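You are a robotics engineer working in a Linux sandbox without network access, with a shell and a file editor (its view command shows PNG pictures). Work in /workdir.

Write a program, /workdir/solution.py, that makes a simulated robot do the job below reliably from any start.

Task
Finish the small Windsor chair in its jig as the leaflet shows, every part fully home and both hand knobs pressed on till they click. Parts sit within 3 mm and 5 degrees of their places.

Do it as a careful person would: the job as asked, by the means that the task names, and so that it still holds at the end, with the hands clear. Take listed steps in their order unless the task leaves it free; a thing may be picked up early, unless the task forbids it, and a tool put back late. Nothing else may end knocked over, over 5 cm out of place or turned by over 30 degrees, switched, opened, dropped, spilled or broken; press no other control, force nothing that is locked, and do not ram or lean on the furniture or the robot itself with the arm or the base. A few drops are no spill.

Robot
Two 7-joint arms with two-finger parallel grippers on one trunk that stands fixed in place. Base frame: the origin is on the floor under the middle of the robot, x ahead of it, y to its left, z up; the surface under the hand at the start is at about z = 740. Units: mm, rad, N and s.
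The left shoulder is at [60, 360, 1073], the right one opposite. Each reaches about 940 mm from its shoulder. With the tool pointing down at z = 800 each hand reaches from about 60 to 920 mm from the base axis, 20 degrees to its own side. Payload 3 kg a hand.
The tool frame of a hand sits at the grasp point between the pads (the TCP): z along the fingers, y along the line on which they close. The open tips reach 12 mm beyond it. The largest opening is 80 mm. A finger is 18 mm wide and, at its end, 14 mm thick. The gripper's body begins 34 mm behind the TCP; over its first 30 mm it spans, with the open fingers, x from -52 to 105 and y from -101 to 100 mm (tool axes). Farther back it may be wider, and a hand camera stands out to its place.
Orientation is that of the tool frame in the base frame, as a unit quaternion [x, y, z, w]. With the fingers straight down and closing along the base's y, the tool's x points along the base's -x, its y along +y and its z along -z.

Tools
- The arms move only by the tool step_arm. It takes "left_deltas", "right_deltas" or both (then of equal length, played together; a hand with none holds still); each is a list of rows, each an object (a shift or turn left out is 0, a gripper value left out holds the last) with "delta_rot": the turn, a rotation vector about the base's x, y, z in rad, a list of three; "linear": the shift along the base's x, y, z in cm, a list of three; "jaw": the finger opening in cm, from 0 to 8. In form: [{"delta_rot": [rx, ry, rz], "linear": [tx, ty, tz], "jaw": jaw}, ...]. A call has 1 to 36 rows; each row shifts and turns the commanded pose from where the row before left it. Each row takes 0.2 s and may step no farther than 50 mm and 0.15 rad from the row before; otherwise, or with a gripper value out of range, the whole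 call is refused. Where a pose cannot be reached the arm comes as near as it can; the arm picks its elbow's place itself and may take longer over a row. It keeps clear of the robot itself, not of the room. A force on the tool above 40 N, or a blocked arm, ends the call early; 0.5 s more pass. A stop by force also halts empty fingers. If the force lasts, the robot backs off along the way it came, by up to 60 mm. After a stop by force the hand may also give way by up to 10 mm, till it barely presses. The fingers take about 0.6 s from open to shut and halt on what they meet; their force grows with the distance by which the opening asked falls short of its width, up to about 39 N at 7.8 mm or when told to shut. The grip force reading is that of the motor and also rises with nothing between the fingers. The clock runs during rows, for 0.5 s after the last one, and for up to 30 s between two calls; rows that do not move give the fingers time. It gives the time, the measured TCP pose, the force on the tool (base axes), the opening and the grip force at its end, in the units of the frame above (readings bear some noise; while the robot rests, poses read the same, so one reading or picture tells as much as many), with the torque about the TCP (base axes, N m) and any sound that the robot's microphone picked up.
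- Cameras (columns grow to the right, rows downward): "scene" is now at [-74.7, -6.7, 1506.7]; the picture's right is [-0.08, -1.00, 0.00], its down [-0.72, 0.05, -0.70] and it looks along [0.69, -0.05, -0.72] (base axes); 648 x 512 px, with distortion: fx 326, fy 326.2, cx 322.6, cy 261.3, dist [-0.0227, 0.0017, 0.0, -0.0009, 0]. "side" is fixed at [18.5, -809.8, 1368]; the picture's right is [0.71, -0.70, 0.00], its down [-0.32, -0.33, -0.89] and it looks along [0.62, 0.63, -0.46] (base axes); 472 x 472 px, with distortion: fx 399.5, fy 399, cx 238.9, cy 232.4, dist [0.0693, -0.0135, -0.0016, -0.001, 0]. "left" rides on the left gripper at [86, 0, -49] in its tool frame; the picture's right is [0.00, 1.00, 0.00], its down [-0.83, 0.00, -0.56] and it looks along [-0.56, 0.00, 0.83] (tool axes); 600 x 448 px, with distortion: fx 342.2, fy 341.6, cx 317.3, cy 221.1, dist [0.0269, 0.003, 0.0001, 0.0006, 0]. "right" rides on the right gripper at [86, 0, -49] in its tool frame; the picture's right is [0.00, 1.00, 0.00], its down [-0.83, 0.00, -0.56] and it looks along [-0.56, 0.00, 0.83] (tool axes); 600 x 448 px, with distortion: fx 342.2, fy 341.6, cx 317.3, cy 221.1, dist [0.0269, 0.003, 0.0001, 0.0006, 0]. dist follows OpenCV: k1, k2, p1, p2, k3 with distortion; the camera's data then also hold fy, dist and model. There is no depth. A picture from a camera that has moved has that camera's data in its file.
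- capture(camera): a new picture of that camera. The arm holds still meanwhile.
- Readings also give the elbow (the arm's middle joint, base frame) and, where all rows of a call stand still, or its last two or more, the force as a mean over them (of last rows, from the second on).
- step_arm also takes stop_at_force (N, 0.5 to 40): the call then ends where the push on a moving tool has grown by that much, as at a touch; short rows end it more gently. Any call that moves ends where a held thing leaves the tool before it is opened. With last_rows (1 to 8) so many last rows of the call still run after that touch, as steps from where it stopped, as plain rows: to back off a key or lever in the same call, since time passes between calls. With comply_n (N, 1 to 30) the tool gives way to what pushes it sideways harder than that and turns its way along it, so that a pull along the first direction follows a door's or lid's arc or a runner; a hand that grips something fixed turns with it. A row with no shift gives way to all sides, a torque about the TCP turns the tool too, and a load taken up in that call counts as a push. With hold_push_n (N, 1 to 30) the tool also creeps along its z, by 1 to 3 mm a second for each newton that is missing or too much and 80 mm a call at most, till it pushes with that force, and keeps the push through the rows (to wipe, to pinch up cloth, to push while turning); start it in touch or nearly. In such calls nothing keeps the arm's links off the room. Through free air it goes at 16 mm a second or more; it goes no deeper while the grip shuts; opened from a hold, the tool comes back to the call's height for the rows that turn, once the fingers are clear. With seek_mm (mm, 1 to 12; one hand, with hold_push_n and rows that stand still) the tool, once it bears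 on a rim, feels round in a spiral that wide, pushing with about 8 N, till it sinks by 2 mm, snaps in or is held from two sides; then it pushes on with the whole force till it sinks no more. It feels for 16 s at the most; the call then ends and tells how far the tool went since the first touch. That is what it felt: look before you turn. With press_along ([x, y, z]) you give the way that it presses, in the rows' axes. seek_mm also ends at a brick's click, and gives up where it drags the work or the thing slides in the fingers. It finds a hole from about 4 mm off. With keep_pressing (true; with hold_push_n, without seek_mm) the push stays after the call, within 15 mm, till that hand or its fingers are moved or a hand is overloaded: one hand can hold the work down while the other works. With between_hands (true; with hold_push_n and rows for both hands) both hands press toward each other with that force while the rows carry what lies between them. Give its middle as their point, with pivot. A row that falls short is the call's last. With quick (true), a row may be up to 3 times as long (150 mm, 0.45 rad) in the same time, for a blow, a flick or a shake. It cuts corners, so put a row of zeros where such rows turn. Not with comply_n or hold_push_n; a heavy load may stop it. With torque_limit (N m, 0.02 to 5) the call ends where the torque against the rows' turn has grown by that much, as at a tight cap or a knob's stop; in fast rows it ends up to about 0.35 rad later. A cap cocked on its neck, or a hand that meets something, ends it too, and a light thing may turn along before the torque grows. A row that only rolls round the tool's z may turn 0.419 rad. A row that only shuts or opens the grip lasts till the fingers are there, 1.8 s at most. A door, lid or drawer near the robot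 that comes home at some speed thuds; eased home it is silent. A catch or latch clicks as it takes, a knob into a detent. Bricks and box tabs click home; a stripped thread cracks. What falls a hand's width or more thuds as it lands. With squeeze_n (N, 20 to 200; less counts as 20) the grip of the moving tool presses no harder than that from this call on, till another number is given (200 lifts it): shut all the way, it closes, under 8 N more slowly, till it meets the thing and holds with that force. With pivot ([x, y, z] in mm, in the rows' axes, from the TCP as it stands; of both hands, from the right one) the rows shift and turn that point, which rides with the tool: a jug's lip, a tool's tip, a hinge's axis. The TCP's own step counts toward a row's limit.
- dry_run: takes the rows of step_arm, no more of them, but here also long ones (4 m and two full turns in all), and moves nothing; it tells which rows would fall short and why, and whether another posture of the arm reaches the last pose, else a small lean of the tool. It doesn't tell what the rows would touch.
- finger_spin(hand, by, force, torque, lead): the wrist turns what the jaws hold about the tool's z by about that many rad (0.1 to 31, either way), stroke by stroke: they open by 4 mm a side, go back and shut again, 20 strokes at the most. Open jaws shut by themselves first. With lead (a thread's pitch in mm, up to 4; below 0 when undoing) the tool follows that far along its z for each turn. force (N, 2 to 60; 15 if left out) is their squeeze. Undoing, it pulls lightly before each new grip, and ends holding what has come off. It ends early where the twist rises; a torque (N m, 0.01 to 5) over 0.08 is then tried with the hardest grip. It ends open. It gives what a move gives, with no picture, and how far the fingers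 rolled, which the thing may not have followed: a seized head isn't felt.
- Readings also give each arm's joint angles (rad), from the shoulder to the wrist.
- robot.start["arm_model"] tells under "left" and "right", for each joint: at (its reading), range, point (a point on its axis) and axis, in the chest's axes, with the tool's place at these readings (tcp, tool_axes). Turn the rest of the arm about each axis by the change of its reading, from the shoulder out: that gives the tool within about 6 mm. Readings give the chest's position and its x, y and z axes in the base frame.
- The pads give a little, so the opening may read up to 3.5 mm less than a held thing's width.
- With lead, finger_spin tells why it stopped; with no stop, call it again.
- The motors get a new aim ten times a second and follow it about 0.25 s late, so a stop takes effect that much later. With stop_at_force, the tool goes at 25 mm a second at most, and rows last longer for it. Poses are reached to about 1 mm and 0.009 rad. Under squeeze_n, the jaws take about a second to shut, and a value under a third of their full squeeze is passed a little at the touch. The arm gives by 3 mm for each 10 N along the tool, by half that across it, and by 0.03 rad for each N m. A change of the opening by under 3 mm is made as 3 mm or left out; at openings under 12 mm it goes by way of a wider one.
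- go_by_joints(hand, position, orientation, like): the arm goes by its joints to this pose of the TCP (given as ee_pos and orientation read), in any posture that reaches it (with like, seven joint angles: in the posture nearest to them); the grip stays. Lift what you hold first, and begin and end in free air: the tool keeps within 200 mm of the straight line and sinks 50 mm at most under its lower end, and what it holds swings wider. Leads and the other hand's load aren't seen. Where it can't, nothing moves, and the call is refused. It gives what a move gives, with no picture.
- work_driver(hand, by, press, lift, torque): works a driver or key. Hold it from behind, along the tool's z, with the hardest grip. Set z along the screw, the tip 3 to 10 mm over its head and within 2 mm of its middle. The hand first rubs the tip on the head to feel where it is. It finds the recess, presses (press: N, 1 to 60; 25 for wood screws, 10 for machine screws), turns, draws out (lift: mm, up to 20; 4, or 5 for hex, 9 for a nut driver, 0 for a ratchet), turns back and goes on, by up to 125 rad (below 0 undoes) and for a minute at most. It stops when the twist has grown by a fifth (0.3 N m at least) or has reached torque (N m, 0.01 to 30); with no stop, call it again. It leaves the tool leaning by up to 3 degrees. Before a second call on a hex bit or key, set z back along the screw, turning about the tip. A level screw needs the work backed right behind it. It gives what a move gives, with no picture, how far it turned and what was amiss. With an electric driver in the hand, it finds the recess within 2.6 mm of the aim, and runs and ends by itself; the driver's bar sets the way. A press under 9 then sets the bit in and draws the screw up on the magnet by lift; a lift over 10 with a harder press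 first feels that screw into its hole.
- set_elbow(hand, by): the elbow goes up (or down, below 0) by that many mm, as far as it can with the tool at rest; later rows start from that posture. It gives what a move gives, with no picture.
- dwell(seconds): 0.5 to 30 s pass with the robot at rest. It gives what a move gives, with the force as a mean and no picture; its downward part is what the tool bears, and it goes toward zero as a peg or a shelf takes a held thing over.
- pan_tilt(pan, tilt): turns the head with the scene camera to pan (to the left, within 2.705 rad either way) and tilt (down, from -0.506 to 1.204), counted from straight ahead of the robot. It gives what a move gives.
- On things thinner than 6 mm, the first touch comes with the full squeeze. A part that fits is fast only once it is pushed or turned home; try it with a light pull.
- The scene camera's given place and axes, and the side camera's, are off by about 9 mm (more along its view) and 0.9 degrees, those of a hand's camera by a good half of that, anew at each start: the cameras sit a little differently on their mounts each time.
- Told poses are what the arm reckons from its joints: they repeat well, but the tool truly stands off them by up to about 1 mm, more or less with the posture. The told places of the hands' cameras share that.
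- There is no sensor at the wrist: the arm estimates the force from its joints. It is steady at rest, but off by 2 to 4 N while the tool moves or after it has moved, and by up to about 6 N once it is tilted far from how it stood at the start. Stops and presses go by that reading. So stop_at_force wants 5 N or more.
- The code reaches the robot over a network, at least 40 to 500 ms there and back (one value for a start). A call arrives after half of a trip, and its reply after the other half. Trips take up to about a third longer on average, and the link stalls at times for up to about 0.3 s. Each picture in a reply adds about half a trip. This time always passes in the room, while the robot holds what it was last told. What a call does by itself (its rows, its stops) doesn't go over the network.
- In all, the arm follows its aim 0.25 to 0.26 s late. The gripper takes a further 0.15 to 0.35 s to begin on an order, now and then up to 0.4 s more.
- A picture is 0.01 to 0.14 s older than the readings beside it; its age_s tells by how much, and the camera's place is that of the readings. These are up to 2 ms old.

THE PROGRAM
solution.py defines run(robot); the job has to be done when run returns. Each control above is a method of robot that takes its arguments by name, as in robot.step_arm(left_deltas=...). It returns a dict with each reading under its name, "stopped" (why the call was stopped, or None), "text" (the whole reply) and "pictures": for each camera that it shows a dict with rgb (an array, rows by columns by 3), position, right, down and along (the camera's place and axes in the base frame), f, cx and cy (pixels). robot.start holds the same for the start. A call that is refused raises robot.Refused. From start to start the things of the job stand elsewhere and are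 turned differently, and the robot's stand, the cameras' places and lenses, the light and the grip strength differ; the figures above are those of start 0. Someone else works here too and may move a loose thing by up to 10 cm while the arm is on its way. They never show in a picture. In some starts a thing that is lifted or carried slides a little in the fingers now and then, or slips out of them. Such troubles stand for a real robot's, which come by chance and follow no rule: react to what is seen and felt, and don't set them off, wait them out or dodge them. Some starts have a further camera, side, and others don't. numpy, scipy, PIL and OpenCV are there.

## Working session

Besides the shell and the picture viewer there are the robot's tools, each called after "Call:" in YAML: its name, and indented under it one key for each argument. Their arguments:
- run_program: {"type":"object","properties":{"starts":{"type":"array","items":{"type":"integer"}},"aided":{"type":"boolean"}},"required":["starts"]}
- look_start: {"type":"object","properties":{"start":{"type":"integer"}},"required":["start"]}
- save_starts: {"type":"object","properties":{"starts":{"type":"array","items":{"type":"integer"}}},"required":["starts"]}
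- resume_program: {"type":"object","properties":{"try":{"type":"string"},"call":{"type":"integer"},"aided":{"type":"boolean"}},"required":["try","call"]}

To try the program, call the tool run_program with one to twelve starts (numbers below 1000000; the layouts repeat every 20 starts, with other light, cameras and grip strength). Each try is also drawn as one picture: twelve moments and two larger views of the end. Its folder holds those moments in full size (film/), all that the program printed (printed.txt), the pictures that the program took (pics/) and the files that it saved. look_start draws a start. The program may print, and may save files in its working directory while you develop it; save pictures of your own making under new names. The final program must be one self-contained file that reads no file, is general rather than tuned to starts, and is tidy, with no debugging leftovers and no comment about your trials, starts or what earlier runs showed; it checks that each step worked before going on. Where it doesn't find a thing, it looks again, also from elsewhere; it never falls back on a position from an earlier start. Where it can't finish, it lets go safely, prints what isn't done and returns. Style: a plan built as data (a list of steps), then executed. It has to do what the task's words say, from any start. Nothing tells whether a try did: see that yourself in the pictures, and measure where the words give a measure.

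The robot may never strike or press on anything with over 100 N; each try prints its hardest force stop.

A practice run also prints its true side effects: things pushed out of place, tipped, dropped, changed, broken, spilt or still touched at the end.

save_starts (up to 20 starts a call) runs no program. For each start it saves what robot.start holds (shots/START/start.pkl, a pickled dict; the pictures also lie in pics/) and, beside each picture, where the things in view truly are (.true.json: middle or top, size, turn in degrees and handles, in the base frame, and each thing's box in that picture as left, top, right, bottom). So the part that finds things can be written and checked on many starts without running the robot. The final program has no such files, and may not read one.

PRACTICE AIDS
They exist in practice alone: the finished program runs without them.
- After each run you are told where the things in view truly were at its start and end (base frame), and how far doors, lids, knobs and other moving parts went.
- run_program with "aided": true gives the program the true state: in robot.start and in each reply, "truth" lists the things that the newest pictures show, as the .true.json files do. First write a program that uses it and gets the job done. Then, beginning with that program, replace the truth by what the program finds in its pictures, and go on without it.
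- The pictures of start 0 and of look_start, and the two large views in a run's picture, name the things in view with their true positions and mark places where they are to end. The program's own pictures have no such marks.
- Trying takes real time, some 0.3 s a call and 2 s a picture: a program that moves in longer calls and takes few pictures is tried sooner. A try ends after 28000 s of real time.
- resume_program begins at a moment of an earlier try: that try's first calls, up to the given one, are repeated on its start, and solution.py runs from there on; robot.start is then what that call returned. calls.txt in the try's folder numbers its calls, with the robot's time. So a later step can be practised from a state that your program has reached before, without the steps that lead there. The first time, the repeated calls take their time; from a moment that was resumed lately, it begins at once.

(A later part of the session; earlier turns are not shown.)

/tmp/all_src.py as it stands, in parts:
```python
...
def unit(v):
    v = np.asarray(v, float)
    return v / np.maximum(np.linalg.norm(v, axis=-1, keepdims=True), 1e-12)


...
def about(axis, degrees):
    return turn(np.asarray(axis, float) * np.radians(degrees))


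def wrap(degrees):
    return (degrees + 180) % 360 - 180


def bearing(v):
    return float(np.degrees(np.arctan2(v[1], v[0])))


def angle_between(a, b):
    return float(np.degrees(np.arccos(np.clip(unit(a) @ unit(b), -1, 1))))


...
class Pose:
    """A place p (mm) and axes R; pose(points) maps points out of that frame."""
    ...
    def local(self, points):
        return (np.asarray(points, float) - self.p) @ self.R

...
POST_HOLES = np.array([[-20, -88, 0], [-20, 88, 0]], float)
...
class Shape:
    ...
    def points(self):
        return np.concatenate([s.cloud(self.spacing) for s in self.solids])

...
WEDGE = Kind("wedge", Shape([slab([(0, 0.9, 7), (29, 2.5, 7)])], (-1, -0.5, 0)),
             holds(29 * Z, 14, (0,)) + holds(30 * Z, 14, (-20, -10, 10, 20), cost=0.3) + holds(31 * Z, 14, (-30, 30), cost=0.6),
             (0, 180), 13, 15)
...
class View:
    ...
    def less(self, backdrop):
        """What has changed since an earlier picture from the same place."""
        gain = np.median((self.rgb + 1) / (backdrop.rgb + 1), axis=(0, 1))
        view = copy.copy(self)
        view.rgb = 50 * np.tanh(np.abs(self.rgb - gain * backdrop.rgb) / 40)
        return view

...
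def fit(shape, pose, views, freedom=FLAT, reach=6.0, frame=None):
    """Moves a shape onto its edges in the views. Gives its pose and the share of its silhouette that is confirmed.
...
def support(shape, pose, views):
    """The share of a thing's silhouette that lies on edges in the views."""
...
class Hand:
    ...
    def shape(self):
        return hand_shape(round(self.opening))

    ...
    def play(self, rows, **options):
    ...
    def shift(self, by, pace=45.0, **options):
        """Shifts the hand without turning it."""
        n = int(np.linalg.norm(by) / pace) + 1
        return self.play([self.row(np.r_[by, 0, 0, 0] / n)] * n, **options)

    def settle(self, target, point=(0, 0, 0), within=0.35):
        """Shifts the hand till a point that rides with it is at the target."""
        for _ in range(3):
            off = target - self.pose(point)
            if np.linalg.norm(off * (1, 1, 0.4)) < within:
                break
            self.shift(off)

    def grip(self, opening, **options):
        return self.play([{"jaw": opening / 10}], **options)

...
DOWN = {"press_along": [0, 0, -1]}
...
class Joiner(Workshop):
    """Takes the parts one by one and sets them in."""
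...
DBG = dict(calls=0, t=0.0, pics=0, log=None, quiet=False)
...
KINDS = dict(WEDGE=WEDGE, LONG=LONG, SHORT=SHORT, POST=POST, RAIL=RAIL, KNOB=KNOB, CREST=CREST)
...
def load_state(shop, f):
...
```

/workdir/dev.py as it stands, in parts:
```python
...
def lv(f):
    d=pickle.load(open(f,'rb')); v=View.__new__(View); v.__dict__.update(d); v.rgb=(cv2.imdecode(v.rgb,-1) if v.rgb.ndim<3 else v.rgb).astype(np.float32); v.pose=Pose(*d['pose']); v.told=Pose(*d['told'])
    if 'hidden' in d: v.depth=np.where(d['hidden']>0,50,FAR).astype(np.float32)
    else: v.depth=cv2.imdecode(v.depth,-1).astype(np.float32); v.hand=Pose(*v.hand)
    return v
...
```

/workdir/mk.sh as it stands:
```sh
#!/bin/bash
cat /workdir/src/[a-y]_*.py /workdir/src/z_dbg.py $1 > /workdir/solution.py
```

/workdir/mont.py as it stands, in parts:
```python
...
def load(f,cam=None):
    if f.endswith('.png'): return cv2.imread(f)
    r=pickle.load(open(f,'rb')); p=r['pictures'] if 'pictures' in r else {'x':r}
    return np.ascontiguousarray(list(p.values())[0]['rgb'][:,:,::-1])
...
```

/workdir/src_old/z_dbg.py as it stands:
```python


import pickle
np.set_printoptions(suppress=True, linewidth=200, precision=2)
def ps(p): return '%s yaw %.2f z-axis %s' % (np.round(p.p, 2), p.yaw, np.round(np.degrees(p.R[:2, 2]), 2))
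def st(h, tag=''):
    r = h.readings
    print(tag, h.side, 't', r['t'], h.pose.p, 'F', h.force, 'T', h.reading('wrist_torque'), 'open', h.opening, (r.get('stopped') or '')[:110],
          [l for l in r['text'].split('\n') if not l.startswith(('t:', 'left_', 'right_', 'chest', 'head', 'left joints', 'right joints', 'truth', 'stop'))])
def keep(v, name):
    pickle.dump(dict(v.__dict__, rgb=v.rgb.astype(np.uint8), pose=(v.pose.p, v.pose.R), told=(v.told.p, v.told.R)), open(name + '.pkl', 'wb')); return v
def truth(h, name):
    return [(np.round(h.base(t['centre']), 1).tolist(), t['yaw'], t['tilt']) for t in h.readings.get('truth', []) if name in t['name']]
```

```bash
cd /workdir; for s in 108 109 112 113 114 115 116 117 119; do echo $s $(grep -c dry runs/019_start$s/log.txt) dry $(grep -c elbow runs/019_start$s/log.txt) elbow $(grep -c unwound runs/019_start$s/log.txt) unwound $(grep -c snap runs/019_start$s/log.txt) snaps $(tail -1 runs/019_start$s/log.txt | cut -c1-30); done; grep -B12 -A3 "RETRY wedge" runs/019_start112/log.txt | cut -c1-220
```

```text
108 4 dry 34 elbow 1 unwound 2 snaps [711 961s cpu78] elbow left
109 0 dry 23 elbow 1 unwound 2 snaps [665 748s cpu75] STATE 19
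112 0 dry 36 elbow 0 unwound 2 snaps [751 872s cpu87] STATE 19
113 0 dry 35 elbow 0 unwound 2 snaps [715 891s cpu86] elbow left
114 8 dry 32 elbow 1 unwound 2 snaps [706 872s cpu85] STATE 19
115 10 dry 38 elbow 1 unwound 1 snaps [802 947s cpu96] STATE 19
116 1 dry 34 elbow 1 unwound 2 snaps [696 869s cpu84] elbow left
117 0 dry 24 elbow 0 unwound 2 snaps [675 761s cpu76] elbow left
119 5 dry 38 elbow 0 unwound 1 snaps [771 1023s cpu89] elbow left
[88 76s cpu12] seek [(0.7, [-10, 291, -135], -3), (0.46, [-9, 309, -135], -3), (0.41, [22, 254, -135], 87)]
[88 76s cpu14] long spindle 0.85 [ -10.1  290.7 -135. ] yaw -3.1 lean [0. 0.]
[88 76s cpu15] leaflet 0.95 [ 197.5 -207.5    0. ] yaw 5.0 lean [0. 0.]
[88 76s cpu16] seek [(0.5, [-53, -525, -135], 0), (0.3, [-53, -502, -135], 0), (0.28, [-53, -470, -135], 0)]
[88 76s cpu18] seek [(0.5, [7, -279, -135], 0), (0.41, [74, 446, -135], 90), (0.39, [191, 446, -135], 90)]
[88 76s cpu19] seek [(0.76, [-167, -98, -135], 0), (0.72, [-171, -24, -135], -3), (0.37, [76, 449, -135], 4)]
[88 76s cpu19] STATE 0
[94 99s cpu20]   elbow right -58.36 [ 0.29  0.19  0.55  2.37 -0.16  0.6  -0.55] [ 8.56 -6.86 -0.15]
[95 99s cpu20] inspect wedge 0.56 [-173.3  274.9 -130. ] yaw -176.6 lean [0. 0.] [-0.75  1.41 -0.  ] ['p091', 'p095']
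[95 99s cpu20] inspect wedge 0.53 [-170.   236.2 -130. ] yaw -176.6 lean [0. 0.] [-0.98  2.55 -0.  ] ['p091', 'p095']
[95 99s cpu20] inspect wedge 0.55 [-166.4  197.3 -130. ] yaw -177.2 lean [0. 0.] [-0.95  3.53 -0.  ] ['p091', 'p095']
[95 99s cpu20] inspect wedge 0.27 [-163.1  155.4 -130. ] yaw -172.9 lean [0. 0.] [-1.17  1.39  0.  ] ['p091', 'p095']
[95 99s cpu20] RETRY wedge 1 of 4 the wedge isn't where it was
[103 110s cpu21] seek [(0.91, [-168, 219, -135], 5), (0.8, [-168, 222, -135], 5), (0.7, [-167, 206, -135], 5)]
[108 120s cpu23]   elbow right 91.21 [-0.53 -0.24  1.69  2.46  0.1   0.59  1.13] [-24.6    8.77  -4.68]
[109 121s cpu23]   elbow right 69.70 [-0.61 -0.14  1.75  2.46 -0.07  0.59  1.26] [-14.02   4.05  -2.46]
```

```bash
cd /workdir; ls shots/0 shots/0/pics 2>/dev/null; python3 - <<'E'
import json,glob
f=glob.glob('shots/0/**/*scene*.true.json',recursive=True)[0]
d=json.load(open(f)); d=d if isinstance(d,list) else d.get('things',d)
for t in d: print(t)
E
grep -n -A14 "== hand knob" runs/019_start115/log.txt | grep -E "==|lowered|pushed|snap|set |in hand" | cut -c1-200;  grep -n -A22 "== hand knob" runs/019_start119/log.txt | grep -E "==|lowered|pushed|snap|set |in hand" | cut -c1-200
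```

```text
shots/0:
pics
start.pkl

shots/0/pics:
000_left.json
000_left.png
000_left.true.json
000_right.json
000_right.png
000_right.true.json
000_scene.json
000_scene.png
000_scene.true.json
000_side.json
000_side.png
000_side.true.json
{'name': 'long spindle', 'centre': [726.0, 285.0, 835.0], 'size': [12.0, 12.0, 178.0], 'yaw': -64.0, 'tilt': 0, 'foot_top_z': [746.0, 924.0], 'box': [199, 216, 215, 257]}
{'name': 'long spindle', 'centre': [746.0, 244.0, 835.0], 'size': [12.0, 12.0, 178.0], 'yaw': -64.0, 'tilt': 0, 'foot_top_z': [746.0, 924.0], 'box': [215, 211, 227, 252]}
{'name': 'long spindle', 'centre': [766.0, 204.0, 835.0], 'size': [12.0, 12.0, 178.0], 'yaw': -64.0, 'tilt': 0, 'foot_top_z': [746.0, 924.0], 'box': [228, 207, 240, 248]}
{'name': 'long spindle', 'centre': [787.0, 164.0, 835.0], 'size': [12.0, 12.0, 178.0], 'yaw': -64.0, 'tilt': 0, 'foot_top_z': [746.0, 924.0], 'box': [243, 203, 253, 243]}
{'name': 'long spindle', 'centre': [807.0, 123.0, 835.0], 'size': [12.0, 12.0, 178.0], 'yaw': -64.0, 'tilt': 0, 'foot_top_z': [746.0, 924.0], 'box': [255, 198, 265, 238]}
{'name': 'short spindle', 'centre': [687.0, 240.0, 789.0], 'size': [12.0, 12.0, 86.0], 'yaw': -64.0, 'tilt': 0, 'foot_top_z': [746.0, 831.0], 'box': [220, 248, 226, 265]}
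{'name': 'short spindle', 'centre': [707.0, 200.0, 789.0], 'size': [12.0, 12.0, 86.0], 'yaw': -64.0, 'tilt': 0, 'foot_top_z': [746.0, 831.0], 'box': [233, 243, 240, 260]}
{'name': 'short spindle', 'centre': [727.0, 159.0, 789.0], 'size': [12.0, 12.0, 86.0], 'yaw': -64.0, 'tilt': 0, 'foot_top_z': [746.0, 831.0], 'box': [247, 237, 253, 254]}
{'name': 'short spindle', 'centre': [747.0, 119.0, 789.0], 'size': [12.0, 12.0, 86.0], 'yaw': -64.0, 'tilt': 0, 'foot_top_z': [746.0, 831.0], 'box': [260, 232, 265, 246]}
{'name': 'arm post', 'centre': [648.0, 195.0, 793.0], 'size': [18.0, 18.0, 95.0], 'yaw': -64.0, 'tilt': 0, 'foot_top_z': [746.0, 841.0], 'box': [231, 253, 241, 273]}
{'name': 'arm post', 'centre': [688.0, 115.0, 793.0], 'size': [18.0, 18.0, 95.0], 'yaw': -64.0, 'tilt': 0, 'foot_top_z': [746.0, 841.0], 'box': [260, 243, 266, 262]}
{'name': 'bent arm rail', 'centre': [688.0, -339.0, 753.0], 'size': [197.0, 155.0, 12.0], 'yaw': -11.0, 'tilt': 4, 'foot_top_z': [739.0, 768.0], 'box': [378, 236, 429, 277]}
{'name': 'curved crest rail', 'centre': [453.0, -155.0, 755.0], 'size': [160.0, 54.0, 30.0], 'yaw': -80.0, 'tilt': 0, 'foot_top_z': [740.0, 770.0], 'box': [334, 304, 389, 332]}
{'name': 'walnut leg wedge', 'centre': [521.0, 166.0, 759.0], 'size': [14.0, 5.0, 29.0], 'yaw': -122.0, 'tilt': 0, 'foot_top_z': [745.0, 774.0], 'box': [242, 299, 247, 306]}
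{'name': 'walnut leg wedge', 'centre': [500.0, 132.0, 759.0], 'size': [14.0, 5.0, 29.0], 'yaw': -122.0, 'tilt': 0, 'foot_top_z': [745.0, 774.0], 'box': [253, 304, 259, 311]}
{'name': 'walnut leg wedge', 'centre': [479.0, 98.0, 759.0], 'size': [14.0, 5.0, 29.0], 'yaw': -122.0, 'tilt': 0, 'foot_top_z': [745.0, 774.0], 'box': [265, 309, 271, 316]}
290:[601 701s cpu69] == hand knob 1 of 2 left cost 1.43 tilt 0 [ 0.  0. 14.] az -68 0
297-[618 720s cpu70] in hand 0.65 [-19.1 -87.8 105.2] yaw -0.3 lean [-0.1 -0.1] moved [ 0.78 -0.07  0.47  0.06 -0.19  0.  ] [0.71, 0.47, 0.0]
298-[623 726s cpu70] lowered 0.70 [-1.3  0.2  7.2]
299-[624 728s cpu70]   ! left step_arm [-19.52 -88.79  80.76] F [-0.4   1.51 17.1 ] open 19.30 ['heard: snap']
300-[624 728s cpu70] pushed 18 {} -1.70 [-0.4   1.51 17.1 ] 19.30
303-[628 731s cpu70] set 0.80 [-20.2 -88.2  69.4] yaw 0.0 lean [-0.1 -0. ] off [-0.19 -0.23  0.43] [0.87, 0.71, 0.67]
308:[640 753s cpu75] == hand knob 2 of 2 left cost 6.47 tilt 15 [ 0.   0.  15.5] az -37 0
322:[676 798s cpu83] == hand knob 2 of 2 left cost 8.14 tilt 15 [ 0.   0.  15.5] az -39 -40
335:[711 844s cpu91] == hand knob 2 of 2 right cost 7.48 tilt 30 [ 0.  0. 17.] az 70 0
346-[732 869s cpu92] in hand 0.65 [-22.   88.2 106.2] yaw -0.2 lean [-0.4 -0.6] moved [-2.02 -0.16  1.18  0.14 -0.74 -0.  ] [0.65, 0.0, 0.0]
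348-[738 876s cpu92] lowered 5.18 [ 1.3  1.1 -0.3]
349-[739 878s cpu92] pushed 18 {} -0.54 [ 0.8 -2.1 16.2] 19.30
273:[585 774s cpu73] == hand knob 1 of 2 left cost 6.66 tilt 30 [ 0.  0. 17.] az 0 0
284-[607 801s cpu74] in hand 0.80 [-22.2 -87.2 106.1] yaw -0.1 lean [-0.4  0.1] moved [-2.39  1.05  0.77 -0.09 -0.57 -0.  ] [0.8, 0.0, 0.0]
286-[611 807s cpu74] lowered 1.96 [ 0.9 -0.7 -1. ]
287-[612 809s cpu74] pushed 18 {} -2.16 [ 1.2  0.8 15.7] 19.70
288-[613 811s cpu74] pushed 28 {} -2.57 [ 1.3  1.3 27.1] 19.70
291-[616 812s cpu74] in hand 0.53 [-20.6 -88.8  91.7] yaw 0.2 lean [0.  0.1] moved [-0.59 -0.08  4.44  0.15  0.49  0.  ] [0.53, 0.0, 0.0]
294-[621 816s cpu75] in hand 0.73 [-21.5 -87.2 105.3] yaw 0.2 lean [-0.8 -0.2] moved [-2.03  0.59  0.06  0.38 -0.69  0.  ] [0.73, 0.0, 0.0]
295-[627 825s cpu75] lowered 2.61 [-0.1 -0.2  5.1]
305:[644 854s cpu78] == hand knob 2 of 2 right cost 6.80 tilt 30 [ 0.  0. 17.] az 82 0
317-[669 884s cpu80] in hand 0.78 [-22.9  88.8 105.8] yaw -0.1 lean [-0.1  0.1] moved [-2.27  0.28 -0.09 -0.01 -0.15  0.  ] [0.78, 0.0, 0.0]
319-[674 892s cpu80] lowered 1.75 [-0.2  0.4  0.8]
320-[675 894s cpu80] pushed 18 {} -3.16 [-0.1 -0.9 14.3] 19.70
321-[676 896s cpu80] pushed 28 {} -4.97 [-0.   -1.19 28.  ] 19.70
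324-[679 898s cpu80] in hand 0.19 [-19.6  86.9  95.2] yaw 0.1 lean [-0.3 -0.2] moved [-0.23  0.05 -0.13  0.11  0.09  0.  ] [0.19, 0.0, 0.0]
329:[696 929s cpu84] == hand knob 2 of 2 right cost 6.75 tilt 30 [ 0.  0. 17.] az 76 0
339-[714 950s cpu86] in hand 0.48 [-19.8  88.4 105.3] yaw -0.2 lean [0.3 0.7] moved [ 0.41  0.31 -0.03 -0.6   0.31 -0.  ] [0.48, 0.0, 0.0]
340-[720 959s cpu86] lowered -0.29 [-0.6 -2.3  7.7]
341-[721 961s cpu86]   ! right step_arm [-20.09  88.66  82.38] F [ 0.3 -1.  16.3] open 19.70 ['heard: snap']
342-[721 961s cpu86] pushed 18 {} -3.89 [ 0.3 -1.  16.3] 19.70
345-[725 964s cpu86] set 0.84 [-20.4  86.4  68.6] yaw 0.0 lean [-0.2  0. ] off [-0.43 -1.56 -0.39] [0.84, 0.89, 0.79]
348-[733 976s cpu87] == crest rail 1 of 1 left cost 1.26 tilt 15 [104.   0.  18.] az -93 -90
```

```bash
cd /workdir; sed -n '346,358p' runs/019_start115/log.txt | cut -c1-220; echo; sed -n '284,304p' runs/019_start119/log.txt | cut -c1-220; ls runs/019_start119 | grep -v -E "^(p[0-9]|case|state)"; grep -E "^ *(62[6-9]|63[0-3])\b" runs/019_start119/calls.txt | cut -c1-200
```

```text
[732 869s cpu92] in hand 0.65 [-22.   88.2 106.2] yaw -0.2 lean [-0.4 -0.6] moved [-2.02 -0.16  1.18  0.14 -0.74 -0.  ] [0.65, 0.0, 0.0]
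[738 876s cpu92]   ! right step_arm [-16.88  89.44  89.83] F [ 1.3  1.1 -0.3] open 19.30 ["stopped in row 13 (right hand): FORCE"]
[738 876s cpu92] lowered 5.18 [ 1.3  1.1 -0.3]
[739 878s cpu92] pushed 18 {} -0.54 [ 0.8 -2.1 16.2] 19.30
[740 880s cpu92] pushed 28 {} -2.25 [ 0.31 -1.81 27.3 ] 19.30
[743 881s cpu92]   anchor 0.82 [-0.16 -0.26 -0.32] p742
[743 881s cpu92]   anchor 0.80 [-0.59 -0.25  0.63] p743
[743 881s cpu92] in hand 0.52 [-17.7  87.9  94.1] yaw 0.0 lean [0.2 0.3] moved [ 1.72 -0.08  3.59 -0.01  0.35 -0.  ] [0.52, 0.0, 0.0]
[748 884s cpu93]   anchor 0.89 [-0.21 -0.38 -0.39] p747
[748 884s cpu93]   anchor 0.78 [-0.69 -0.28  0.72] p748
[748 884s cpu93] in hand 0.51 [-17.6  87.5 104.7] yaw 0.0 lean [0.8 0.2] moved [ 1.62  0.07 -0.53  0.11  0.71  0.  ] [0.51, 0.0, 0.0]
[754 891s cpu93] lowered 1.55 [ 1.8 -1.7  8.1]
[755 893s cpu93] pushed 18 {} 1.05 [ 1.7 -2.3 17.7] 19.30

[607 801s cpu74] in hand 0.80 [-22.2 -87.2 106.1] yaw -0.1 lean [-0.4  0.1] moved [-2.39  1.05  0.77 -0.09 -0.57 -0.  ] [0.8, 0.0, 0.0]
[611 807s cpu74]   ! left step_arm [-17.54 -89.59  86.89] F [ 0.9 -0.7 -1. ] open 19.70 ["stopped in row 13 (left hand): FORCE"]
[611 807s cpu74] lowered 1.96 [ 0.9 -0.7 -1. ]
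[612 809s cpu74] pushed 18 {} -2.16 [ 1.2  0.8 15.7] 19.70
[613 811s cpu74] pushed 28 {} -2.57 [ 1.3  1.3 27.1] 19.70
[616 812s cpu74]   anchor 0.85 [-0.15 -0.93 -0.32] p615
[616 812s cpu74]   anchor 1.00 [ 0.79 -0.03 -0.04] p616
[616 812s cpu74] in hand 0.53 [-20.6 -88.8  91.7] yaw 0.2 lean [0.  0.1] moved [-0.59 -0.08  4.44  0.15  0.49  0.  ] [0.53, 0.0, 0.0]
[621 816s cpu74]   anchor 0.97 [-0.15 -1.5  -0.32] p620
[621 816s cpu74]   anchor 1.00 [ 0.75 -0.02 -0.01] p621
[621 816s cpu75] in hand 0.73 [-21.5 -87.2 105.3] yaw 0.2 lean [-0.8 -0.2] moved [-2.03  0.59  0.06  0.38 -0.69  0.  ] [0.73, 0.0, 0.0]
[627 825s cpu75] lowered 2.61 [-0.1 -0.2  5.1]
[628 827s cpu75] pushed 18 {} 1.38 [-1.5  -0.01 17.4 ] 19.70
[629 829s cpu75] pushed 28 {} 0.27 [-3.01  2.69 28.  ] 20.00
[633 832s cpu75]   anchor 0.86 [-0.16 -1.64 -0.32] p632
[633 832s cpu75]   anchor 0.92 [ 0.77 -0.1  -0.23] p633
[633 832s cpu75] set 0.83 [-20.4 -87.8  70. ] yaw -0.0 lean [-0.2  0. ] off [-0.4   0.21  1.03] [0.87, 0.69, 0.67]
[633 832s cpu75] STATE 17
[636 840s cpu76]   elbow left 174.22 [ 0.21 -0.54 -0.36  2.37 -0.19  1.29 -0.05] [-1.74 15.45 -0.49]
[637 842s cpu76]   elbow left 70.17 [-0.03 -0.51 -0.16  2.37 -0.09  1.28 -0.15] [-0.89  6.52 -0.11]
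[644 854s cpu77] inspect hand knob 0.76 [  28.7 -166.6 -135. ] yaw 1.9 lean [-0. -0.] [-0.41 -0.74 -0.  ] ['p641', 'p644']
calls.txt
film
film.png
log.txt
pics
printed.txt
solution.py
626 821.4 s dry_run
627 824.7 s step_arm
628 826.8 s step_arm
629 828.7 s step_arm
630 831.2 s step_arm
631 832.5 s step_arm
632 832.7 s capture
633 833.0 s capture
```

```bash
cd /workdir; cat >> dev.py <<'E'
def cases(run,what,kinds):
    for f in sorted(glob.glob(f'runs/{run}/case*.pkl')):
        c=pickle.load(open(f,'rb'))
        if c['what']!=what or c['kind'] not in kinds: continue
        d=os.path.dirname(f); vs=[]
        for tag,po,dep in c['views']:
            v=lv(f'{d}/{tag}.pkl'); v.pose=Pose(*po); v.depth=cv2.imdecode(dep,-1).astype(np.float32); vs.append(v)
        if c['backdrop']: vs.append(vs[1].less(lv(f"{d}/{c['backdrop']}.pkl")))
        yield f[5:].replace('_start',':').replace('case','').replace('.pkl',''),KINDS[c['kind']],Pose(*c['tool']),Pose(*c['expected']),Pose(*c['pose']),vs
E
cat > t.py <<'E'
from dev import *
for n,k,tool,exp,pose,vs in cases('019*','hand',['WEDGE']):
    fr=Pose(tool.p,about(Z,bearing(tool.R[:,1])-90))
    out=[]
    for g in (1,2.2):
        v=copy.copy(vs[0]); v.rgb=160*(vs[0].rgb/160)**g
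        p,s=fit(k.shape.plain,pose,[v],(5,1.5,5,0.05,0.05,0.03),3,fr)
        out.append(np.round(fr.local(p.p)-fr.local(pose.p),1))
    w=vs[1].pose
    print(n,'tilt',round(angle_between(tool.R[:,2],-Z)),[round(support(k.shape,pose,[v]),1) for v in vs],'exp',np.round(fr.local(exp.p)-fr.local(pose.p),1),*out,'watch az',round(wrap(bearing(pose.p-w.p)-fr.yaw)),'el',round(np.degrees(np.arcsin(unit(w.p-pose.p)[2]))),round(np.linalg.norm(w.p-pose.p)))
E
python3 t.py
```

```text
019:108/116 tilt 0 [0.9, 1.0, 1.0] exp [ 0.1 -1.1 -0.1] [ 1.1  0.1 -1.1] [ 0.6  0.1 -0.7] watch az -141 el 24 304
019:108/144 tilt 0 [1.0, 1.0, 1.0] exp [-0.4 -0.2 -0.4] [ 1.1 -0.1 -1. ] [ 0.4 -0.1 -0.4] watch az -141 el 24 303
019:108/170 tilt 0 [1.0, 0.8, 0.6] exp [-0.4 -0.5 -0.4] [ 0.7 -0.  -0.7] [-0.2 -0.1  0.1] watch az -141 el 24 302
019:108/200 tilt 0 [1.0, 0.9, 0.8] exp [-0.2 -0.5 -0.8] [ 0.9 -0.  -0.9] [ 0.2 -0.  -0.3] watch az -141 el 24 301
019:109/109 tilt 10 [1.0, 0.9, 1.0] exp [-0.5 -0.1  0.4] [ 0.6  0.  -0.7] [ 0.3 -0.  -0.3] watch az 131 el 24 297
019:109/135 tilt 10 [1.0, 0.8] exp [0.1 0.2 0.1] [ 0.6  0.1 -0.7] [ 0.4  0.  -0.4] watch az 131 el 24 297
019:109/162 tilt 10 [1.0, 0.4, 0.6] exp [-1.3 -0.5  1. ] [-0.1 -0.   0.2] [-0.4 -0.   0.5] watch az 140 el 25 297
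019:109/189 tilt 0 [1.0, 0.4] exp [-1.6  0.2  0.2] [ 0.2  0.  -0.1] [-0.3 -0.1  0.3] watch az 141 el 24 296
019:112/135 tilt 1 [1.0, 0.6, 0.3] exp [-1.7 -1.   1. ] [ 0.1 -0.  -0. ] [-1.  -0.   0.7] watch az -90 el 24 291
019:112/142 tilt 0 [0.7, 0.6, 0.6] exp [ 3.8 -0.6 -2.1] [ 0.9 -0.2 -0.9] [ 0.  -0.1 -0.2] watch az -91 el 25 295
019:112/147 tilt 2 [0.8, 0.5, 0.5] exp [ 0.1  0.6 -0.3] [ 1.2 -0.2 -1. ] [ 0.3 -0.2 -0.4] watch az -90 el 24 293
019:112/180 tilt 0 [1.0, 0.7, 0.8] exp [-1.3 -0.3  0.5] [ 0.2  0.  -0.2] [-0.3  0.   0.3] watch az 39 el 34 325
019:112/209 tilt 0 [1.0, 0.4, 0.4] exp [-2.  -0.4  0.8] [-0.1  0.   0.1] [-0.8  0.   0.6] watch az 139 el 24 322
019:112/237 tilt 0 [1.0, 0.7, 0.6] exp [-1.3  0.3  0.2] [ 0.5  0.  -0.4] [-0.2  0.   0.2] watch az 140 el 24 279
019:113/110 tilt 0 [1.0, 0.5, 0.5] exp [-1.4  0.2  1.2] [-0.2  0.   0.2] [-0.7 -0.   0.6] watch az 40 el 34 337
019:113/144 tilt 0 [1.0, 0.7] exp [-1.1  0.5  0.3] [ 0.1  0.  -0.1] [-0.3  0.   0.2] watch az -30 el 24 351
019:113/178 tilt 0 [1.0, 0.4, 0.4] exp [-1.4 -0.1  0.5] [ 0.1  0.  -0. ] [-0.5 -0.   0.4] watch az -139 el 34 308
019:113/188 tilt 1 [0.9, 0.2, 0.2] exp [ 3.3  0.6 -2.2] [ 0.9 -0.1 -0.8] [ 0.4 -0.1 -0.5] watch az -141 el 34 315
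019:113/194 tilt 1 [1.0, 0.7, 0.7] exp [-0.   0.   0.3] [ 0.7  0.  -0.6] [ 0.2 -0.  -0.3] watch az -140 el 34 309
019:113/222 tilt 0 [1.0, 0.6, 0.6] exp [-2.   1.   0.8] [-0.3 -0.   0.3] [-1.  -0.   0.8] watch az -139 el 24 306
019:113/231 tilt 0 [1.0, 0.9, 0.9] exp [ 4.3  0.2 -2.3] [ 0.8 -0.  -0.7] [ 0.2 -0.1 -0.3] watch az -140 el 25 313
019:113/237 tilt 2 [1.0, 0.7, 0.5] exp [-0.3 -0.1  0.1] [ 0.6 -0.  -0.6] [-0.  -0.  -0.1] watch az -140 el 24 305
019:114/119 tilt 0 [1.0, 0.2] exp [-2.  -0.1  0.8] [ 0.1  0.  -0. ] [-0.8  0.   0.7] watch az -140 el 25 291
019:114/147 tilt 0 [1.0, 0.2] exp [-2.1 -0.   0.5] [ 0.3 -0.  -0.2] [-0.7  0.   0.6] watch az -140 el 25 292
019:114/173 tilt 0 [1.0, 0.9, 0.9] exp [-2.   0.1 -0.1] [ 0.7 -0.1 -0.6] [-0.3 -0.   0.2] watch az -140 el 25 292
019:114/198 tilt 10 [1.0, 0.8, 0.5] exp [-2.   0.2  0.1] [ 0.3 -0.  -0.2] [-0.7 -0.   0.4] watch az -140 el 25 291
019:115/117 tilt 0 [1.0, 0.5, 0.2] exp [-0.9  0.7  0.5] [ 0.2 -0.  -0.2] [-0.8 -0.   0.7] watch az -139 el 25 289
019:115/146 tilt 0 [0.8, 1.0, 1.0] exp [-0.   0.3  0.1] [ 1.2 -0.  -1.1] [ 0.1 -0.  -0.2] watch az -140 el 24 289
019:115/177 tilt 10 [1.0, 0.4, 0.2] exp [-1.7  0.5  0.5] [ 0.3  0.  -0.2] [-1.1 -0.   0.6] watch az -139 el 25 287
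019:115/209 tilt 30 [0.9, 0.8, 0.7] exp [-0.  -1.2  1.7] [ 0. -0. -0.] [-0.1 -0.2  0.1] watch az 130 el 25 293
019:115/217 tilt 30 [1.0, 0.9, 0.8] exp [-1.1  0.9 -1.9] [ 0.  -0.1 -0. ] [-0.1  0.   0.1] watch az 130 el 25 291
019:116/115 tilt 0 [1.0, 0.9] exp [-0.9  0.7  0.4] [ 0.3  0.  -0.2] [-0.7 -0.   0.5] watch az -30 el 23 348
019:116/154 tilt 0 [1.0, 0.4, 0.5] exp [-1.6  0.4  0.6] [ 0.5  0.1 -0.4] [-0.4 -0.   0.3] watch az -90 el 24 305
019:116/185 tilt 0 [1.0, 0.2, 0.2] exp [-1.8  0.4  0.6] [ 0.4 -0.  -0.3] [-0.7 -0.1  0.5] watch az -140 el 24 303
019:116/212 tilt 10 [0.9, 0.5, 0.4] exp [-2.4 -0.1  0.8] [ 0.1  0.  -0.1] [-0.9 -0.1  0.5] watch az -140 el 24 301
019:117/111 tilt 1 [1.0, 0.8, 0.9] exp [-0.6 -0.6  0.6] [ 0.8  0.  -0.7] [-0.1 -0.  -0. ] watch az 41 el 24 335
019:117/140 tilt 0 [1.0, 0.5] exp [-1.4 -0.   0.7] [ 0.4  0.  -0.4] [-0.6 -0.   0.4] watch az 40 el 24 335
019:117/169 tilt 1 [1.0, 0.4, 0.4] exp [-1.8 -0.1  0.8] [ 0.5  0.  -0.4] [-0.7 -0.   0.6] watch az 40 el 33 381
019:117/197 tilt 10 [0.9, 0.7, 0.7] exp [-2.   0.3  0. ] [ 0.3  0.  -0.2] [-0.6 -0.   0.3] watch az 40 el 23 335
019:118/113 tilt 1 [0.7, 0.9] exp [ 0.4 -1.  -0.8] [ 1.5  0.1 -1.2] [ 0.5  0.  -0.5] watch az -141 el 25 291
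019:118/143 tilt 0 [0.9, 0.2, 0.4] exp [-1.  -1.1  0.3] [ 0.7 -0.  -0.5] [-0.3 -0.   0.2] watch az -141 el 25 290
019:118/171 tilt 0 [1.0, 0.6, 0.3] exp [-2.  -1.   1.4] [ 0.1 -0.  -0.1] [-1.1 -0.   0.8] watch az -141 el 25 291
019:118/181 tilt 1 [0.7, 0.7, 0.3] exp [ 1.7 -0.3 -2.7] [-1.4 -0.   0.1] [-2.3 -0.   0.7] watch az -141 el 25 295
019:119/124 tilt 0 [1.0, 0.4] exp [-0.8 -0.6  1.2] [-0.1 -0.   0.1] [-0.7  0.   0.5] watch az -140 el 35 298
019:119/151 tilt 1 [0.6, 0.9, 1.0] exp [ 0.4 -0.9  0.1] [ 2.1 -0.2 -0.8] [ 1.5 -0.2 -0.3] watch az -140 el 25 296
019:119/179 tilt 0 [1.0, 0.2, 0.3] exp [-1.7 -0.1  0.8] [-0.1 -0.   0.1] [-0.7  0.   0.5] watch az -140 el 25 295
019:119/207 tilt 0 [1.0, 0.9, 0.9] exp [-1.8 -0.3  0.6] [ 0.2 -0.  -0.1] [-0.5  0.   0.3] watch az -140 el 25 294
```

```bash
cd /workdir; cat > xs.py <<'E'
def run(robot):
    shop=DBG['shop']=Joiner(robot); load_state(shop,'/workdir/runs/019_start119/state633.pkl')
    h=shop.hands[0]
    h.grip(0)
    R=h.pose.R
    tip=np.array([9*np.clip(-R[2,0]/0.26,-1,1),0,12])
    top=POST_HOLES[0]+(69+16)*Z
    print(h.pose(tip),tip)
    h.settle(top+8*Z,tip)
    r=h.shift(-12*Z,1.5,stop_at_force=8); print(h.pose(tip),h.force,[l for l in r['text'].split('\n') if 'heard' in l])
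    for f in (12,20,28):
        r=h.play([{}]*8,hold_push_n=f,**DOWN); print(f,h.pose(tip),h.force,[l for l in r['text'].split('\n') if 'heard' in l],[ (k,r[k]) for k in r if 'left' not in k and 'right' not in k and k not in('text','pictures')])
    h.shift(30*Z)
E
./mk.sh xs.py
```

```text
(no output)
```

Call:
resume_program:
  try: "019_start119"
  call: 633

```text
start 119: the program ran to its end; ended at 848 s after 9 calls; force stops 0; side effects: none; picture: runs/020_start119/film.png
truly, at the start (base frame, mm): long spindle middle [640.0, 261.0, 835.0], turned -101.0 degrees; long spindle middle [631.0, 217.0, 835.0], turned -101.0 degrees; long spindle middle [623.0, 173.0, 835.0], turned -101.0 degrees; long spindle middle [614.0, 129.0, 835.0], turned -101.0 degrees; long spindle middle [605.0, 85.0, 835.0], turned -101.0 degrees; short spindle middle [582.0, 250.0, 789.0], turned -101.0 degrees; short spindle middle [573.0, 206.0, 789.0], turned -101.0 degrees; short spindle middle [564.0, 162.0, 789.0], turned -101.0 degrees; short spindle middle [556.0, 117.0, 789.0], turned -101.0 degrees; arm post middle [524.0, 238.0, 793.0], turned -101.0 degrees; arm post middle [506.0, 150.0, 793.0], turned -101.0 degrees; bent arm rail middle [533.0, -424.0, 758.0], turned -75.0 degrees; curved crest rail middle [360.0, -305.0, 755.0], turned -93.0 degrees; walnut leg wedge middle [388.0, 260.0, 759.0], turned -96.0 degrees; walnut leg wedge middle [383.0, 220.0, 759.0], turned -96.0 degrees; walnut leg wedge middle [379.0, 180.0, 759.0], turned -96.0 degrees
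truly, at the end (base frame, mm): long spindle middle [595.0, -45.0, 946.0], turned -130.0 degrees; long spindle middle [610.0, -71.0, 946.0], turned -157.0 degrees; long spindle middle [616.0, -101.0, 946.0], turned 178.0 degrees; long spindle middle [610.0, -132.0, 946.0], turned 158.0 degrees; long spindle middle [595.0, -158.0, 946.0], turned -153.0 degrees; short spindle middle [568.0, -180.0, 900.0], turned 30.0 degrees; short spindle middle [568.0, -23.0, 900.0], turned -19.0 degrees; short spindle middle [534.0, -14.0, 900.0], turned -118.0 degrees; short spindle middle [534.0, -189.0, 900.0], turned -33.0 degrees; arm post middle [492.0, -14.0, 905.0], turned -120.0 degrees; arm post middle [492.0, -190.0, 905.0], turned -92.0 degrees; bent arm rail middle [549.0, -102.0, 937.0], turned -90.0 degrees; curved crest rail middle [360.0, -305.0, 755.0], turned -93.0 degrees; walnut leg wedge middle [554.0, -138.0, 877.0], turned -90.0 degrees; walnut leg wedge middle [554.0, -66.0, 877.0], turned -90.0 degrees; walnut leg wedge middle [469.0, -50.0, 878.0], turned -90.0 degrees
[-16.38 -89.24  88.03] [ 9.  0. 12.]
[-18.95 -88.88  86.32] [0.2 1.  4.6] []
12 [-19.61 -89.91  84.82] [ 0.4  1.5 11.5] ['heard: snap'] [('stopped', None), ('t', 842.4), ('chest position', [-0.1, 0.1, 1073.1]), ('chest axes', [[1.0, 0.0, 0.0002], [0.0, 1.0, -0.0001], [-0.0002, 0.0001, 1.0]]), ('head pan, tilt', [-0.237, 0.923]), ('heard', 'snap')]
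20 [-19.48 -90.69  84.71] [ 1.8  1.4 20.6] [] [('stopped', None), ('t', 844.7), ('chest position', [-0.3, 0.2, 1073.1]), ('chest axes', [[1.0, 0.0, 0.0004], [0.0, 1.0, -0.0002], [-0.0004, 0.0002, 1.0]]), ('head pan, tilt', [-0.237, 0.923])]
28 [-19.23 -91.89  84.51] [ 1.9  1.3 28.4] [] [('stopped', None), ('t', 847.0), ('chest position', [-0.4, 0.2, 1073.1]), ('chest axes', [[1.0, 0.0, 0.0005], [0.0, 1.0, -0.0002], [-0.0005, 0.0002, 1.0]]), ('head pan, tilt', [-0.237, 0.923])]
```

```bash
cd /workdir; grep -E "STATE (4|16|19)$" runs/019_start117/log.txt; grep "==" runs/019_start117/log.txt | sed -n '4p;16p;19,20p' | cut -c1-150; n=$(grep "STATE 4$" runs/019_start117/log.txt | sed 's/\[\([0-9]*\) .*/\1/'); cat > xs.py <<E
def run(robot):
    shop=DBG['shop']=Joiner(robot); load_state(shop,'/workdir/runs/019_start117/state$n.pkl')
    h=shop.worker
    w=[t for t in shop.things if t.kind is WEDGE and t.home]
    t=min(w,key=lambda t:np.linalg.norm(t.pose.p-h.pose.p))
    h.grip(0)
    R=h.pose.R
    tip=np.array([9*np.clip(-R[2,0]/0.26,-1,1),0,12])
    top=t.pose.p+29*Z
    h.settle(top+8*Z,tip)
    r=h.shift(-12*Z,1.5,stop_at_force=8); print(h.pose(tip),h.force,r.get('heard'))
    for f in (8,12,20,30,30,8):
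        r=h.play([{}]*8,hold_push_n=f,**DOWN); print(f,h.pose(tip),h.force,r.get('heard'))
    h.shift(20*Z); h.grip(26)
    h.settle(top); h.grip(0); print(h.opening,h.pose.p)
    for k in range(4):
        r=h.shift(2*Z,1,stop_at_force=15); print('pull',h.pose.p,h.force,r['stopped'])
        if r['stopped']: break
    h.grip(26); h.shift(40*Z)
E
./mk.sh xs.py; echo $n
```

```text
[208 214s cpu28] STATE 4
[553 629s cpu65] STATE 16
[669 752s cpu76] STATE 19
[180 185s cpu26] == wedge 4 of 4 left cost 2.41 tilt 10 [ 0.  0. 30.] az -20 0
[525 587s cpu62] == arm rail 1 of 1 right cost 2.31 tilt 15 [ 0. 88. 11.] az 130 0
[635 718s cpu73] == crest rail 1 of 1 right cost 2.56 tilt 15 [ 96.39 -35.79  18.  ] az 65 66
208
```

Call:
resume_program:
  try: "019_start117"
  call: 208

```text
start 117: the program ran to its end; ended at 246 s after 23 calls; force stops 0; side effects: none; picture: runs/021_start117/film.png
truly, at the start (base frame, mm): long spindle middle [786.0, 404.0, 835.0], turned -89.0 degrees; long spindle middle [787.0, 359.0, 835.0], turned -89.0 degrees; long spindle middle [788.0, 314.0, 835.0], turned -89.0 degrees; long spindle middle [790.0, 269.0, 835.0], turned -89.0 degrees; long spindle middle [791.0, 224.0, 835.0], turned -89.0 degrees; short spindle middle [732.0, 380.0, 789.0], turned -89.0 degrees; short spindle middle [733.0, 335.0, 789.0], turned -89.0 degrees; short spindle middle [734.0, 290.0, 789.0], turned -89.0 degrees; short spindle middle [735.0, 245.0, 789.0], turned -89.0 degrees; arm post middle [677.0, 356.0, 793.0], turned -89.0 degrees; arm post middle [680.0, 266.0, 793.0], turned -89.0 degrees; bent arm rail middle [790.0, -284.0, 752.0], turned 40.0 degrees; curved crest rail middle [509.0, -249.0, 755.0], turned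 -91.0 degrees; walnut leg wedge middle [609.0, 350.0, 759.0], turned -109.0 degrees; walnut leg wedge middle [596.0, 312.0, 759.0], turned -109.0 degrees; walnut leg wedge middle [583.0, 274.0, 759.0], turned -109.0 degrees
truly, at the end (base frame, mm): long spindle middle [786.0, 404.0, 835.0], turned -89.0 degrees; long spindle middle [787.0, 359.0, 835.0], turned -89.0 degrees; long spindle middle [788.0, 314.0, 835.0], turned -89.0 degrees; long spindle middle [790.0, 269.0, 835.0], turned -89.0 degrees; long spindle middle [791.0, 224.0, 835.0], turned -89.0 degrees; short spindle middle [732.0, 380.0, 789.0], turned -89.0 degrees; short spindle middle [733.0, 335.0, 789.0], turned -89.0 degrees; short spindle middle [734.0, 290.0, 789.0], turned -89.0 degrees; short spindle middle [735.0, 245.0, 789.0], turned -89.0 degrees; arm post middle [677.0, 356.0, 793.0], turned -89.0 degrees; arm post middle [680.0, 266.0, 793.0], turned -89.0 degrees; bent arm rail middle [790.0, -284.0, 752.0], turned 40.0 degrees; curved crest rail middle [509.0, -249.0, 755.0], turned -91.0 degrees; walnut leg wedge middle [618.0, 52.0, 878.0], turned -90.0 degrees; walnut leg wedge middle [619.0, -52.0, 878.0], turned -89.0 degrees; walnut leg wedge middle [702.0, 36.0, 877.0], turned -90.0 degrees
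[-41.75  51.86  18.19] [0.5 1.4 2.7] None
8 [-41.23  51.85  18.08] [-0.2  2.8  8.9] None
12 [-41.33  51.75  17.98] [ 0.2  3.1 12.3] None
20 [-40.7   51.73  17.68] [-2.59  4.9  19.7 ] None
30 [-40.18  51.63  17.57] [-5.69  7.6  30.2 ] None
30 [-40.18  51.63  17.57] [-5.09  7.5  30.  ] None
8 [-40.93  51.55  17.88] [0.2 1.7 8.5] None
13.3 [-42.75  51.91  17.39]
pull [-42.55  52.01  18.79] [-0.5 -1.2 -0.3] None
pull [-42.65  51.71  20.79] [-1.1 -0.8 -0.9] None
pull [-42.75  51.61  23.09] [-0.1 -0.4 -0.8] None
pull [-42.75  51.71  25.09] [ 0.3 -1.4 -1. ] None
```

```bash
cd /workdir; ls v | head -50; ls start0/pics
```

```text
a.png
all.png
b.png
c.png
l003.png
l006.png
l008.png
l010.png
l012.png
s15.png
s4.png
000_left.json
000_left.png
000_right.json
000_right.png
000_scene.json
000_scene.png
000_side.json
000_side.png
```

View /workdir/start0/pics/000_scene.png

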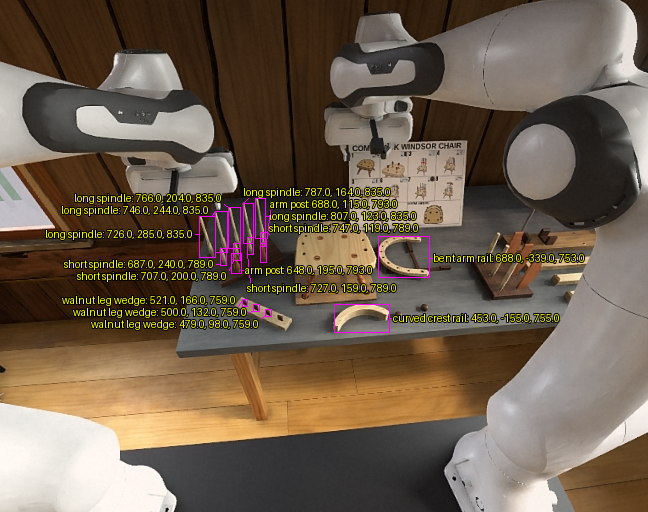

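```bash
cd /workdir; python3 -c "
import cv2,glob
for f in sorted(glob.glob('v/l0*.png')): print(f,cv2.imread(f).shape)"; ls runs | head -30
```

```text
v/l003.png (986, 1320, 3)
v/l006.png (986, 1320, 3)
v/l008.png (986, 1320, 3)
v/l010.png (986, 1320, 3)
v/l012.png (986, 1320, 3)
002_start1
003_start2
004_start2
005_start2
006_start2
007_start2
008_start2
009_start2
010_start10
010_start15
010_start4
010_start8
011_start0
011_start1
011_start2
011_start3
011_start4
011_start5
011_start6
011_start7
011_start8
011_start9
012_start2
012_start4
012_start7
012_start9
013_start2
014_start2
015_start7
016_start7
```

View /workdir/v/l006.png

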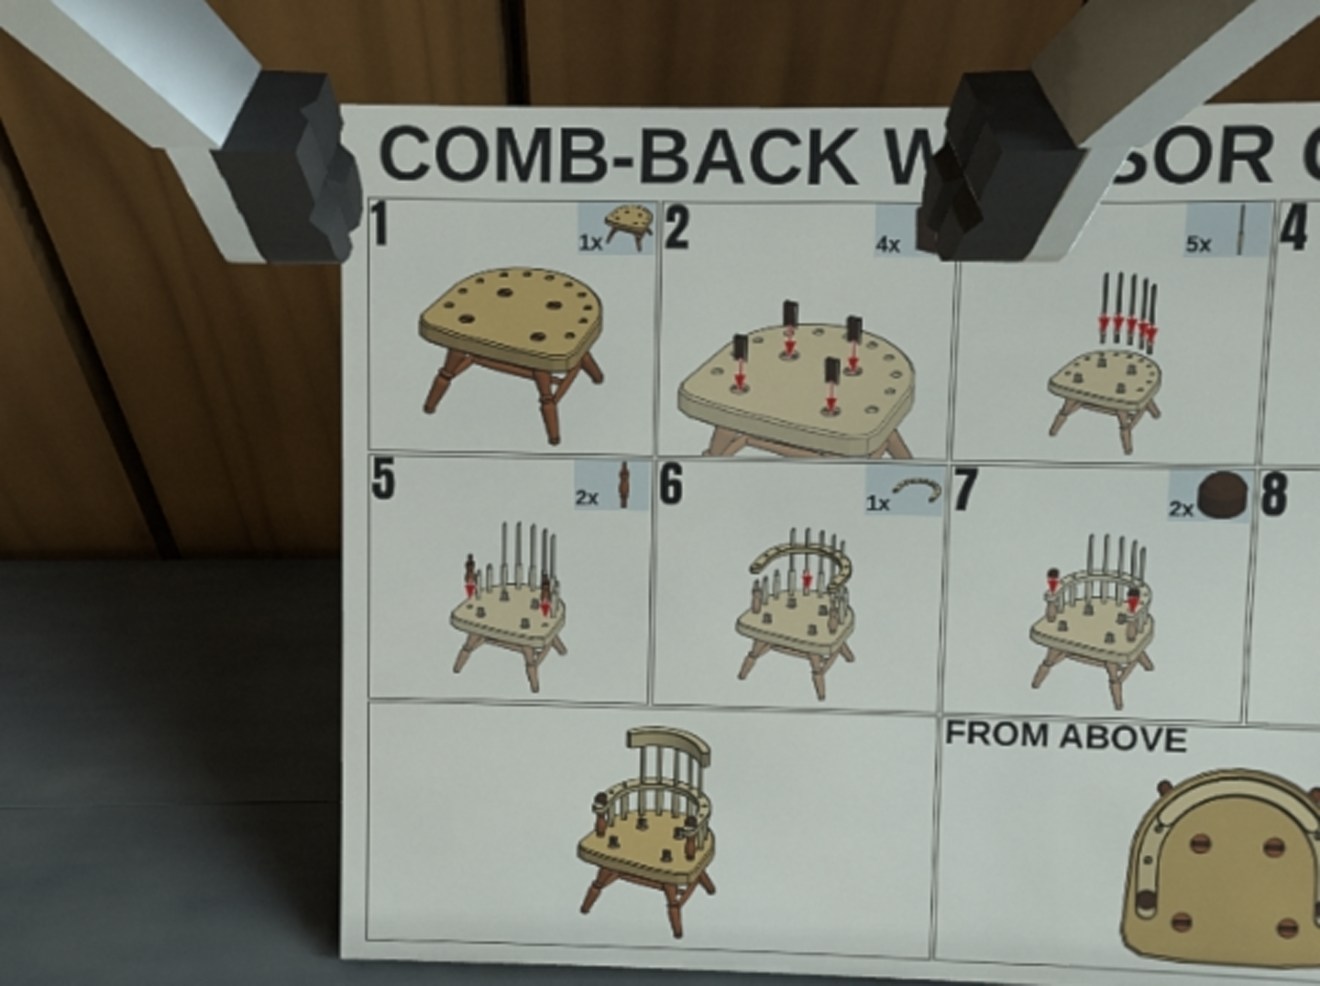

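```bash
cd /workdir; cat > t.py <<'E'
from dev import *
from multiprocessing import Pool
def lin(v,g):
    v=copy.copy(v); m=v.rgb
    v.rgb=(130*(m/130)**g).astype(np.float32); return v
def job(kind):
    res={}
    for n,k,tool,exp,pose,vs in cases('019*','set',[kind]):
        if n=='019:118/193': continue
        for g in (1,1.6,2.2):
            w=[lin(v,g) for v in vs[:2]]+vs[2:]
            p,s=fit(k.shape.plain,pose,w,(1.5,1.5,1.5,.01,.01,.01),4)
            q,s1=fit(k.shape.plain,pose,w[:1],(3,3,3,.01,.01,.01),3)
            los=unit(exp.p+k.shape.points.mean(0)-vs[0].pose.p)
            res.setdefault(g,[]).append([s,(p.p-exp.p)[2],np.linalg.norm((p.p-exp.p)[:2]),s1,(q.p-exp.p)@los])
    return kind,{g:(np.round(np.mean(r,0),2),np.round(np.std(r,0),2)) for g,r in res.items()}
with Pool(7) as P:
    for k,r in P.map(job,list(KINDS)):
        for g in r: print(k,g,*r[g])
E
nproc; time python3 t.py
```

```text
2
WEDGE 1 [ 0.93 -0.44  0.63  0.97  1.83] [0.05 0.27 0.41 0.05 0.57]
WEDGE 1.6 [ 0.95 -0.32  0.59  0.96  1.21] [0.05 0.23 0.42 0.04 0.53]
WEDGE 2.2 [ 0.94 -0.23  0.57  0.94  0.7 ] [0.04 0.22 0.42 0.03 0.55]
LONG 1 [ 0.89 -0.38  0.65  0.92  0.99] [0.06 0.48 0.32 0.06 0.95]
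LONG 1.6 [ 0.87 -0.41  0.62  0.92  1.22] [0.07 0.48 0.32 0.06 0.81]
LONG 2.2 [ 0.84 -0.42  0.63  0.92  1.39] [0.09 0.49 0.33 0.06 0.89]
SHORT 1 [ 0.86  0.77  0.62  0.88 -1.27] [0.06 0.5  0.37 0.05 0.82]
SHORT 1.6 [ 0.85  0.71  0.6   0.89 -1.15] [0.06 0.5  0.36 0.05 0.77]
SHORT 2.2 [ 0.83  0.67  0.59  0.89 -1.01] [0.07 0.5  0.36 0.04 0.76]
POST 1 [ 0.87 -0.02  0.4   0.9  -0.86] [0.04 0.31 0.15 0.03 0.46]
POST 1.6 [ 0.87 -0.04  0.41  0.92 -0.98] [0.05 0.27 0.16 0.02 0.37]
POST 2.2 [ 0.85 -0.05  0.44  0.93 -1.06] [0.05 0.27 0.16 0.02 0.36]
RAIL 1 [ 0.85  0.45  0.83  0.88 -0.05] [0.03 0.59 0.44 0.04 0.5 ]
RAIL 1.6 [0.86 0.43 0.81 0.88 0.09] [0.03 0.61 0.43 0.04 0.46]
RAIL 2.2 [0.84 0.42 0.8  0.87 0.17] [0.04 0.61 0.43 0.04 0.44]
KNOB 1 [ 0.83  0.31  0.72  0.85 -0.75] [0.08 0.4  0.43 0.05 0.79]
KNOB 1.6 [ 0.81  0.34  0.71  0.84 -1.  ] [0.07 0.41 0.43 0.06 0.74]
KNOB 2.2 [ 0.78  0.36  0.71  0.81 -1.21] [0.09 0.44 0.43 0.09 0.69]
CREST 1 [0.86 0.05 0.63 0.86 0.52] [0.04 0.5  0.31 0.06 0.54]
CREST 1.6 [0.87 0.11 0.62 0.88 0.57] [0.05 0.44 0.29 0.06 0.54]
CREST 2.2 [0.87 0.13 0.62 0.88 0.66] [0.04 0.43 0.28 0.05 0.62]
real	0m22.616s
user	0m40.113s
sys	0m0.577s
```

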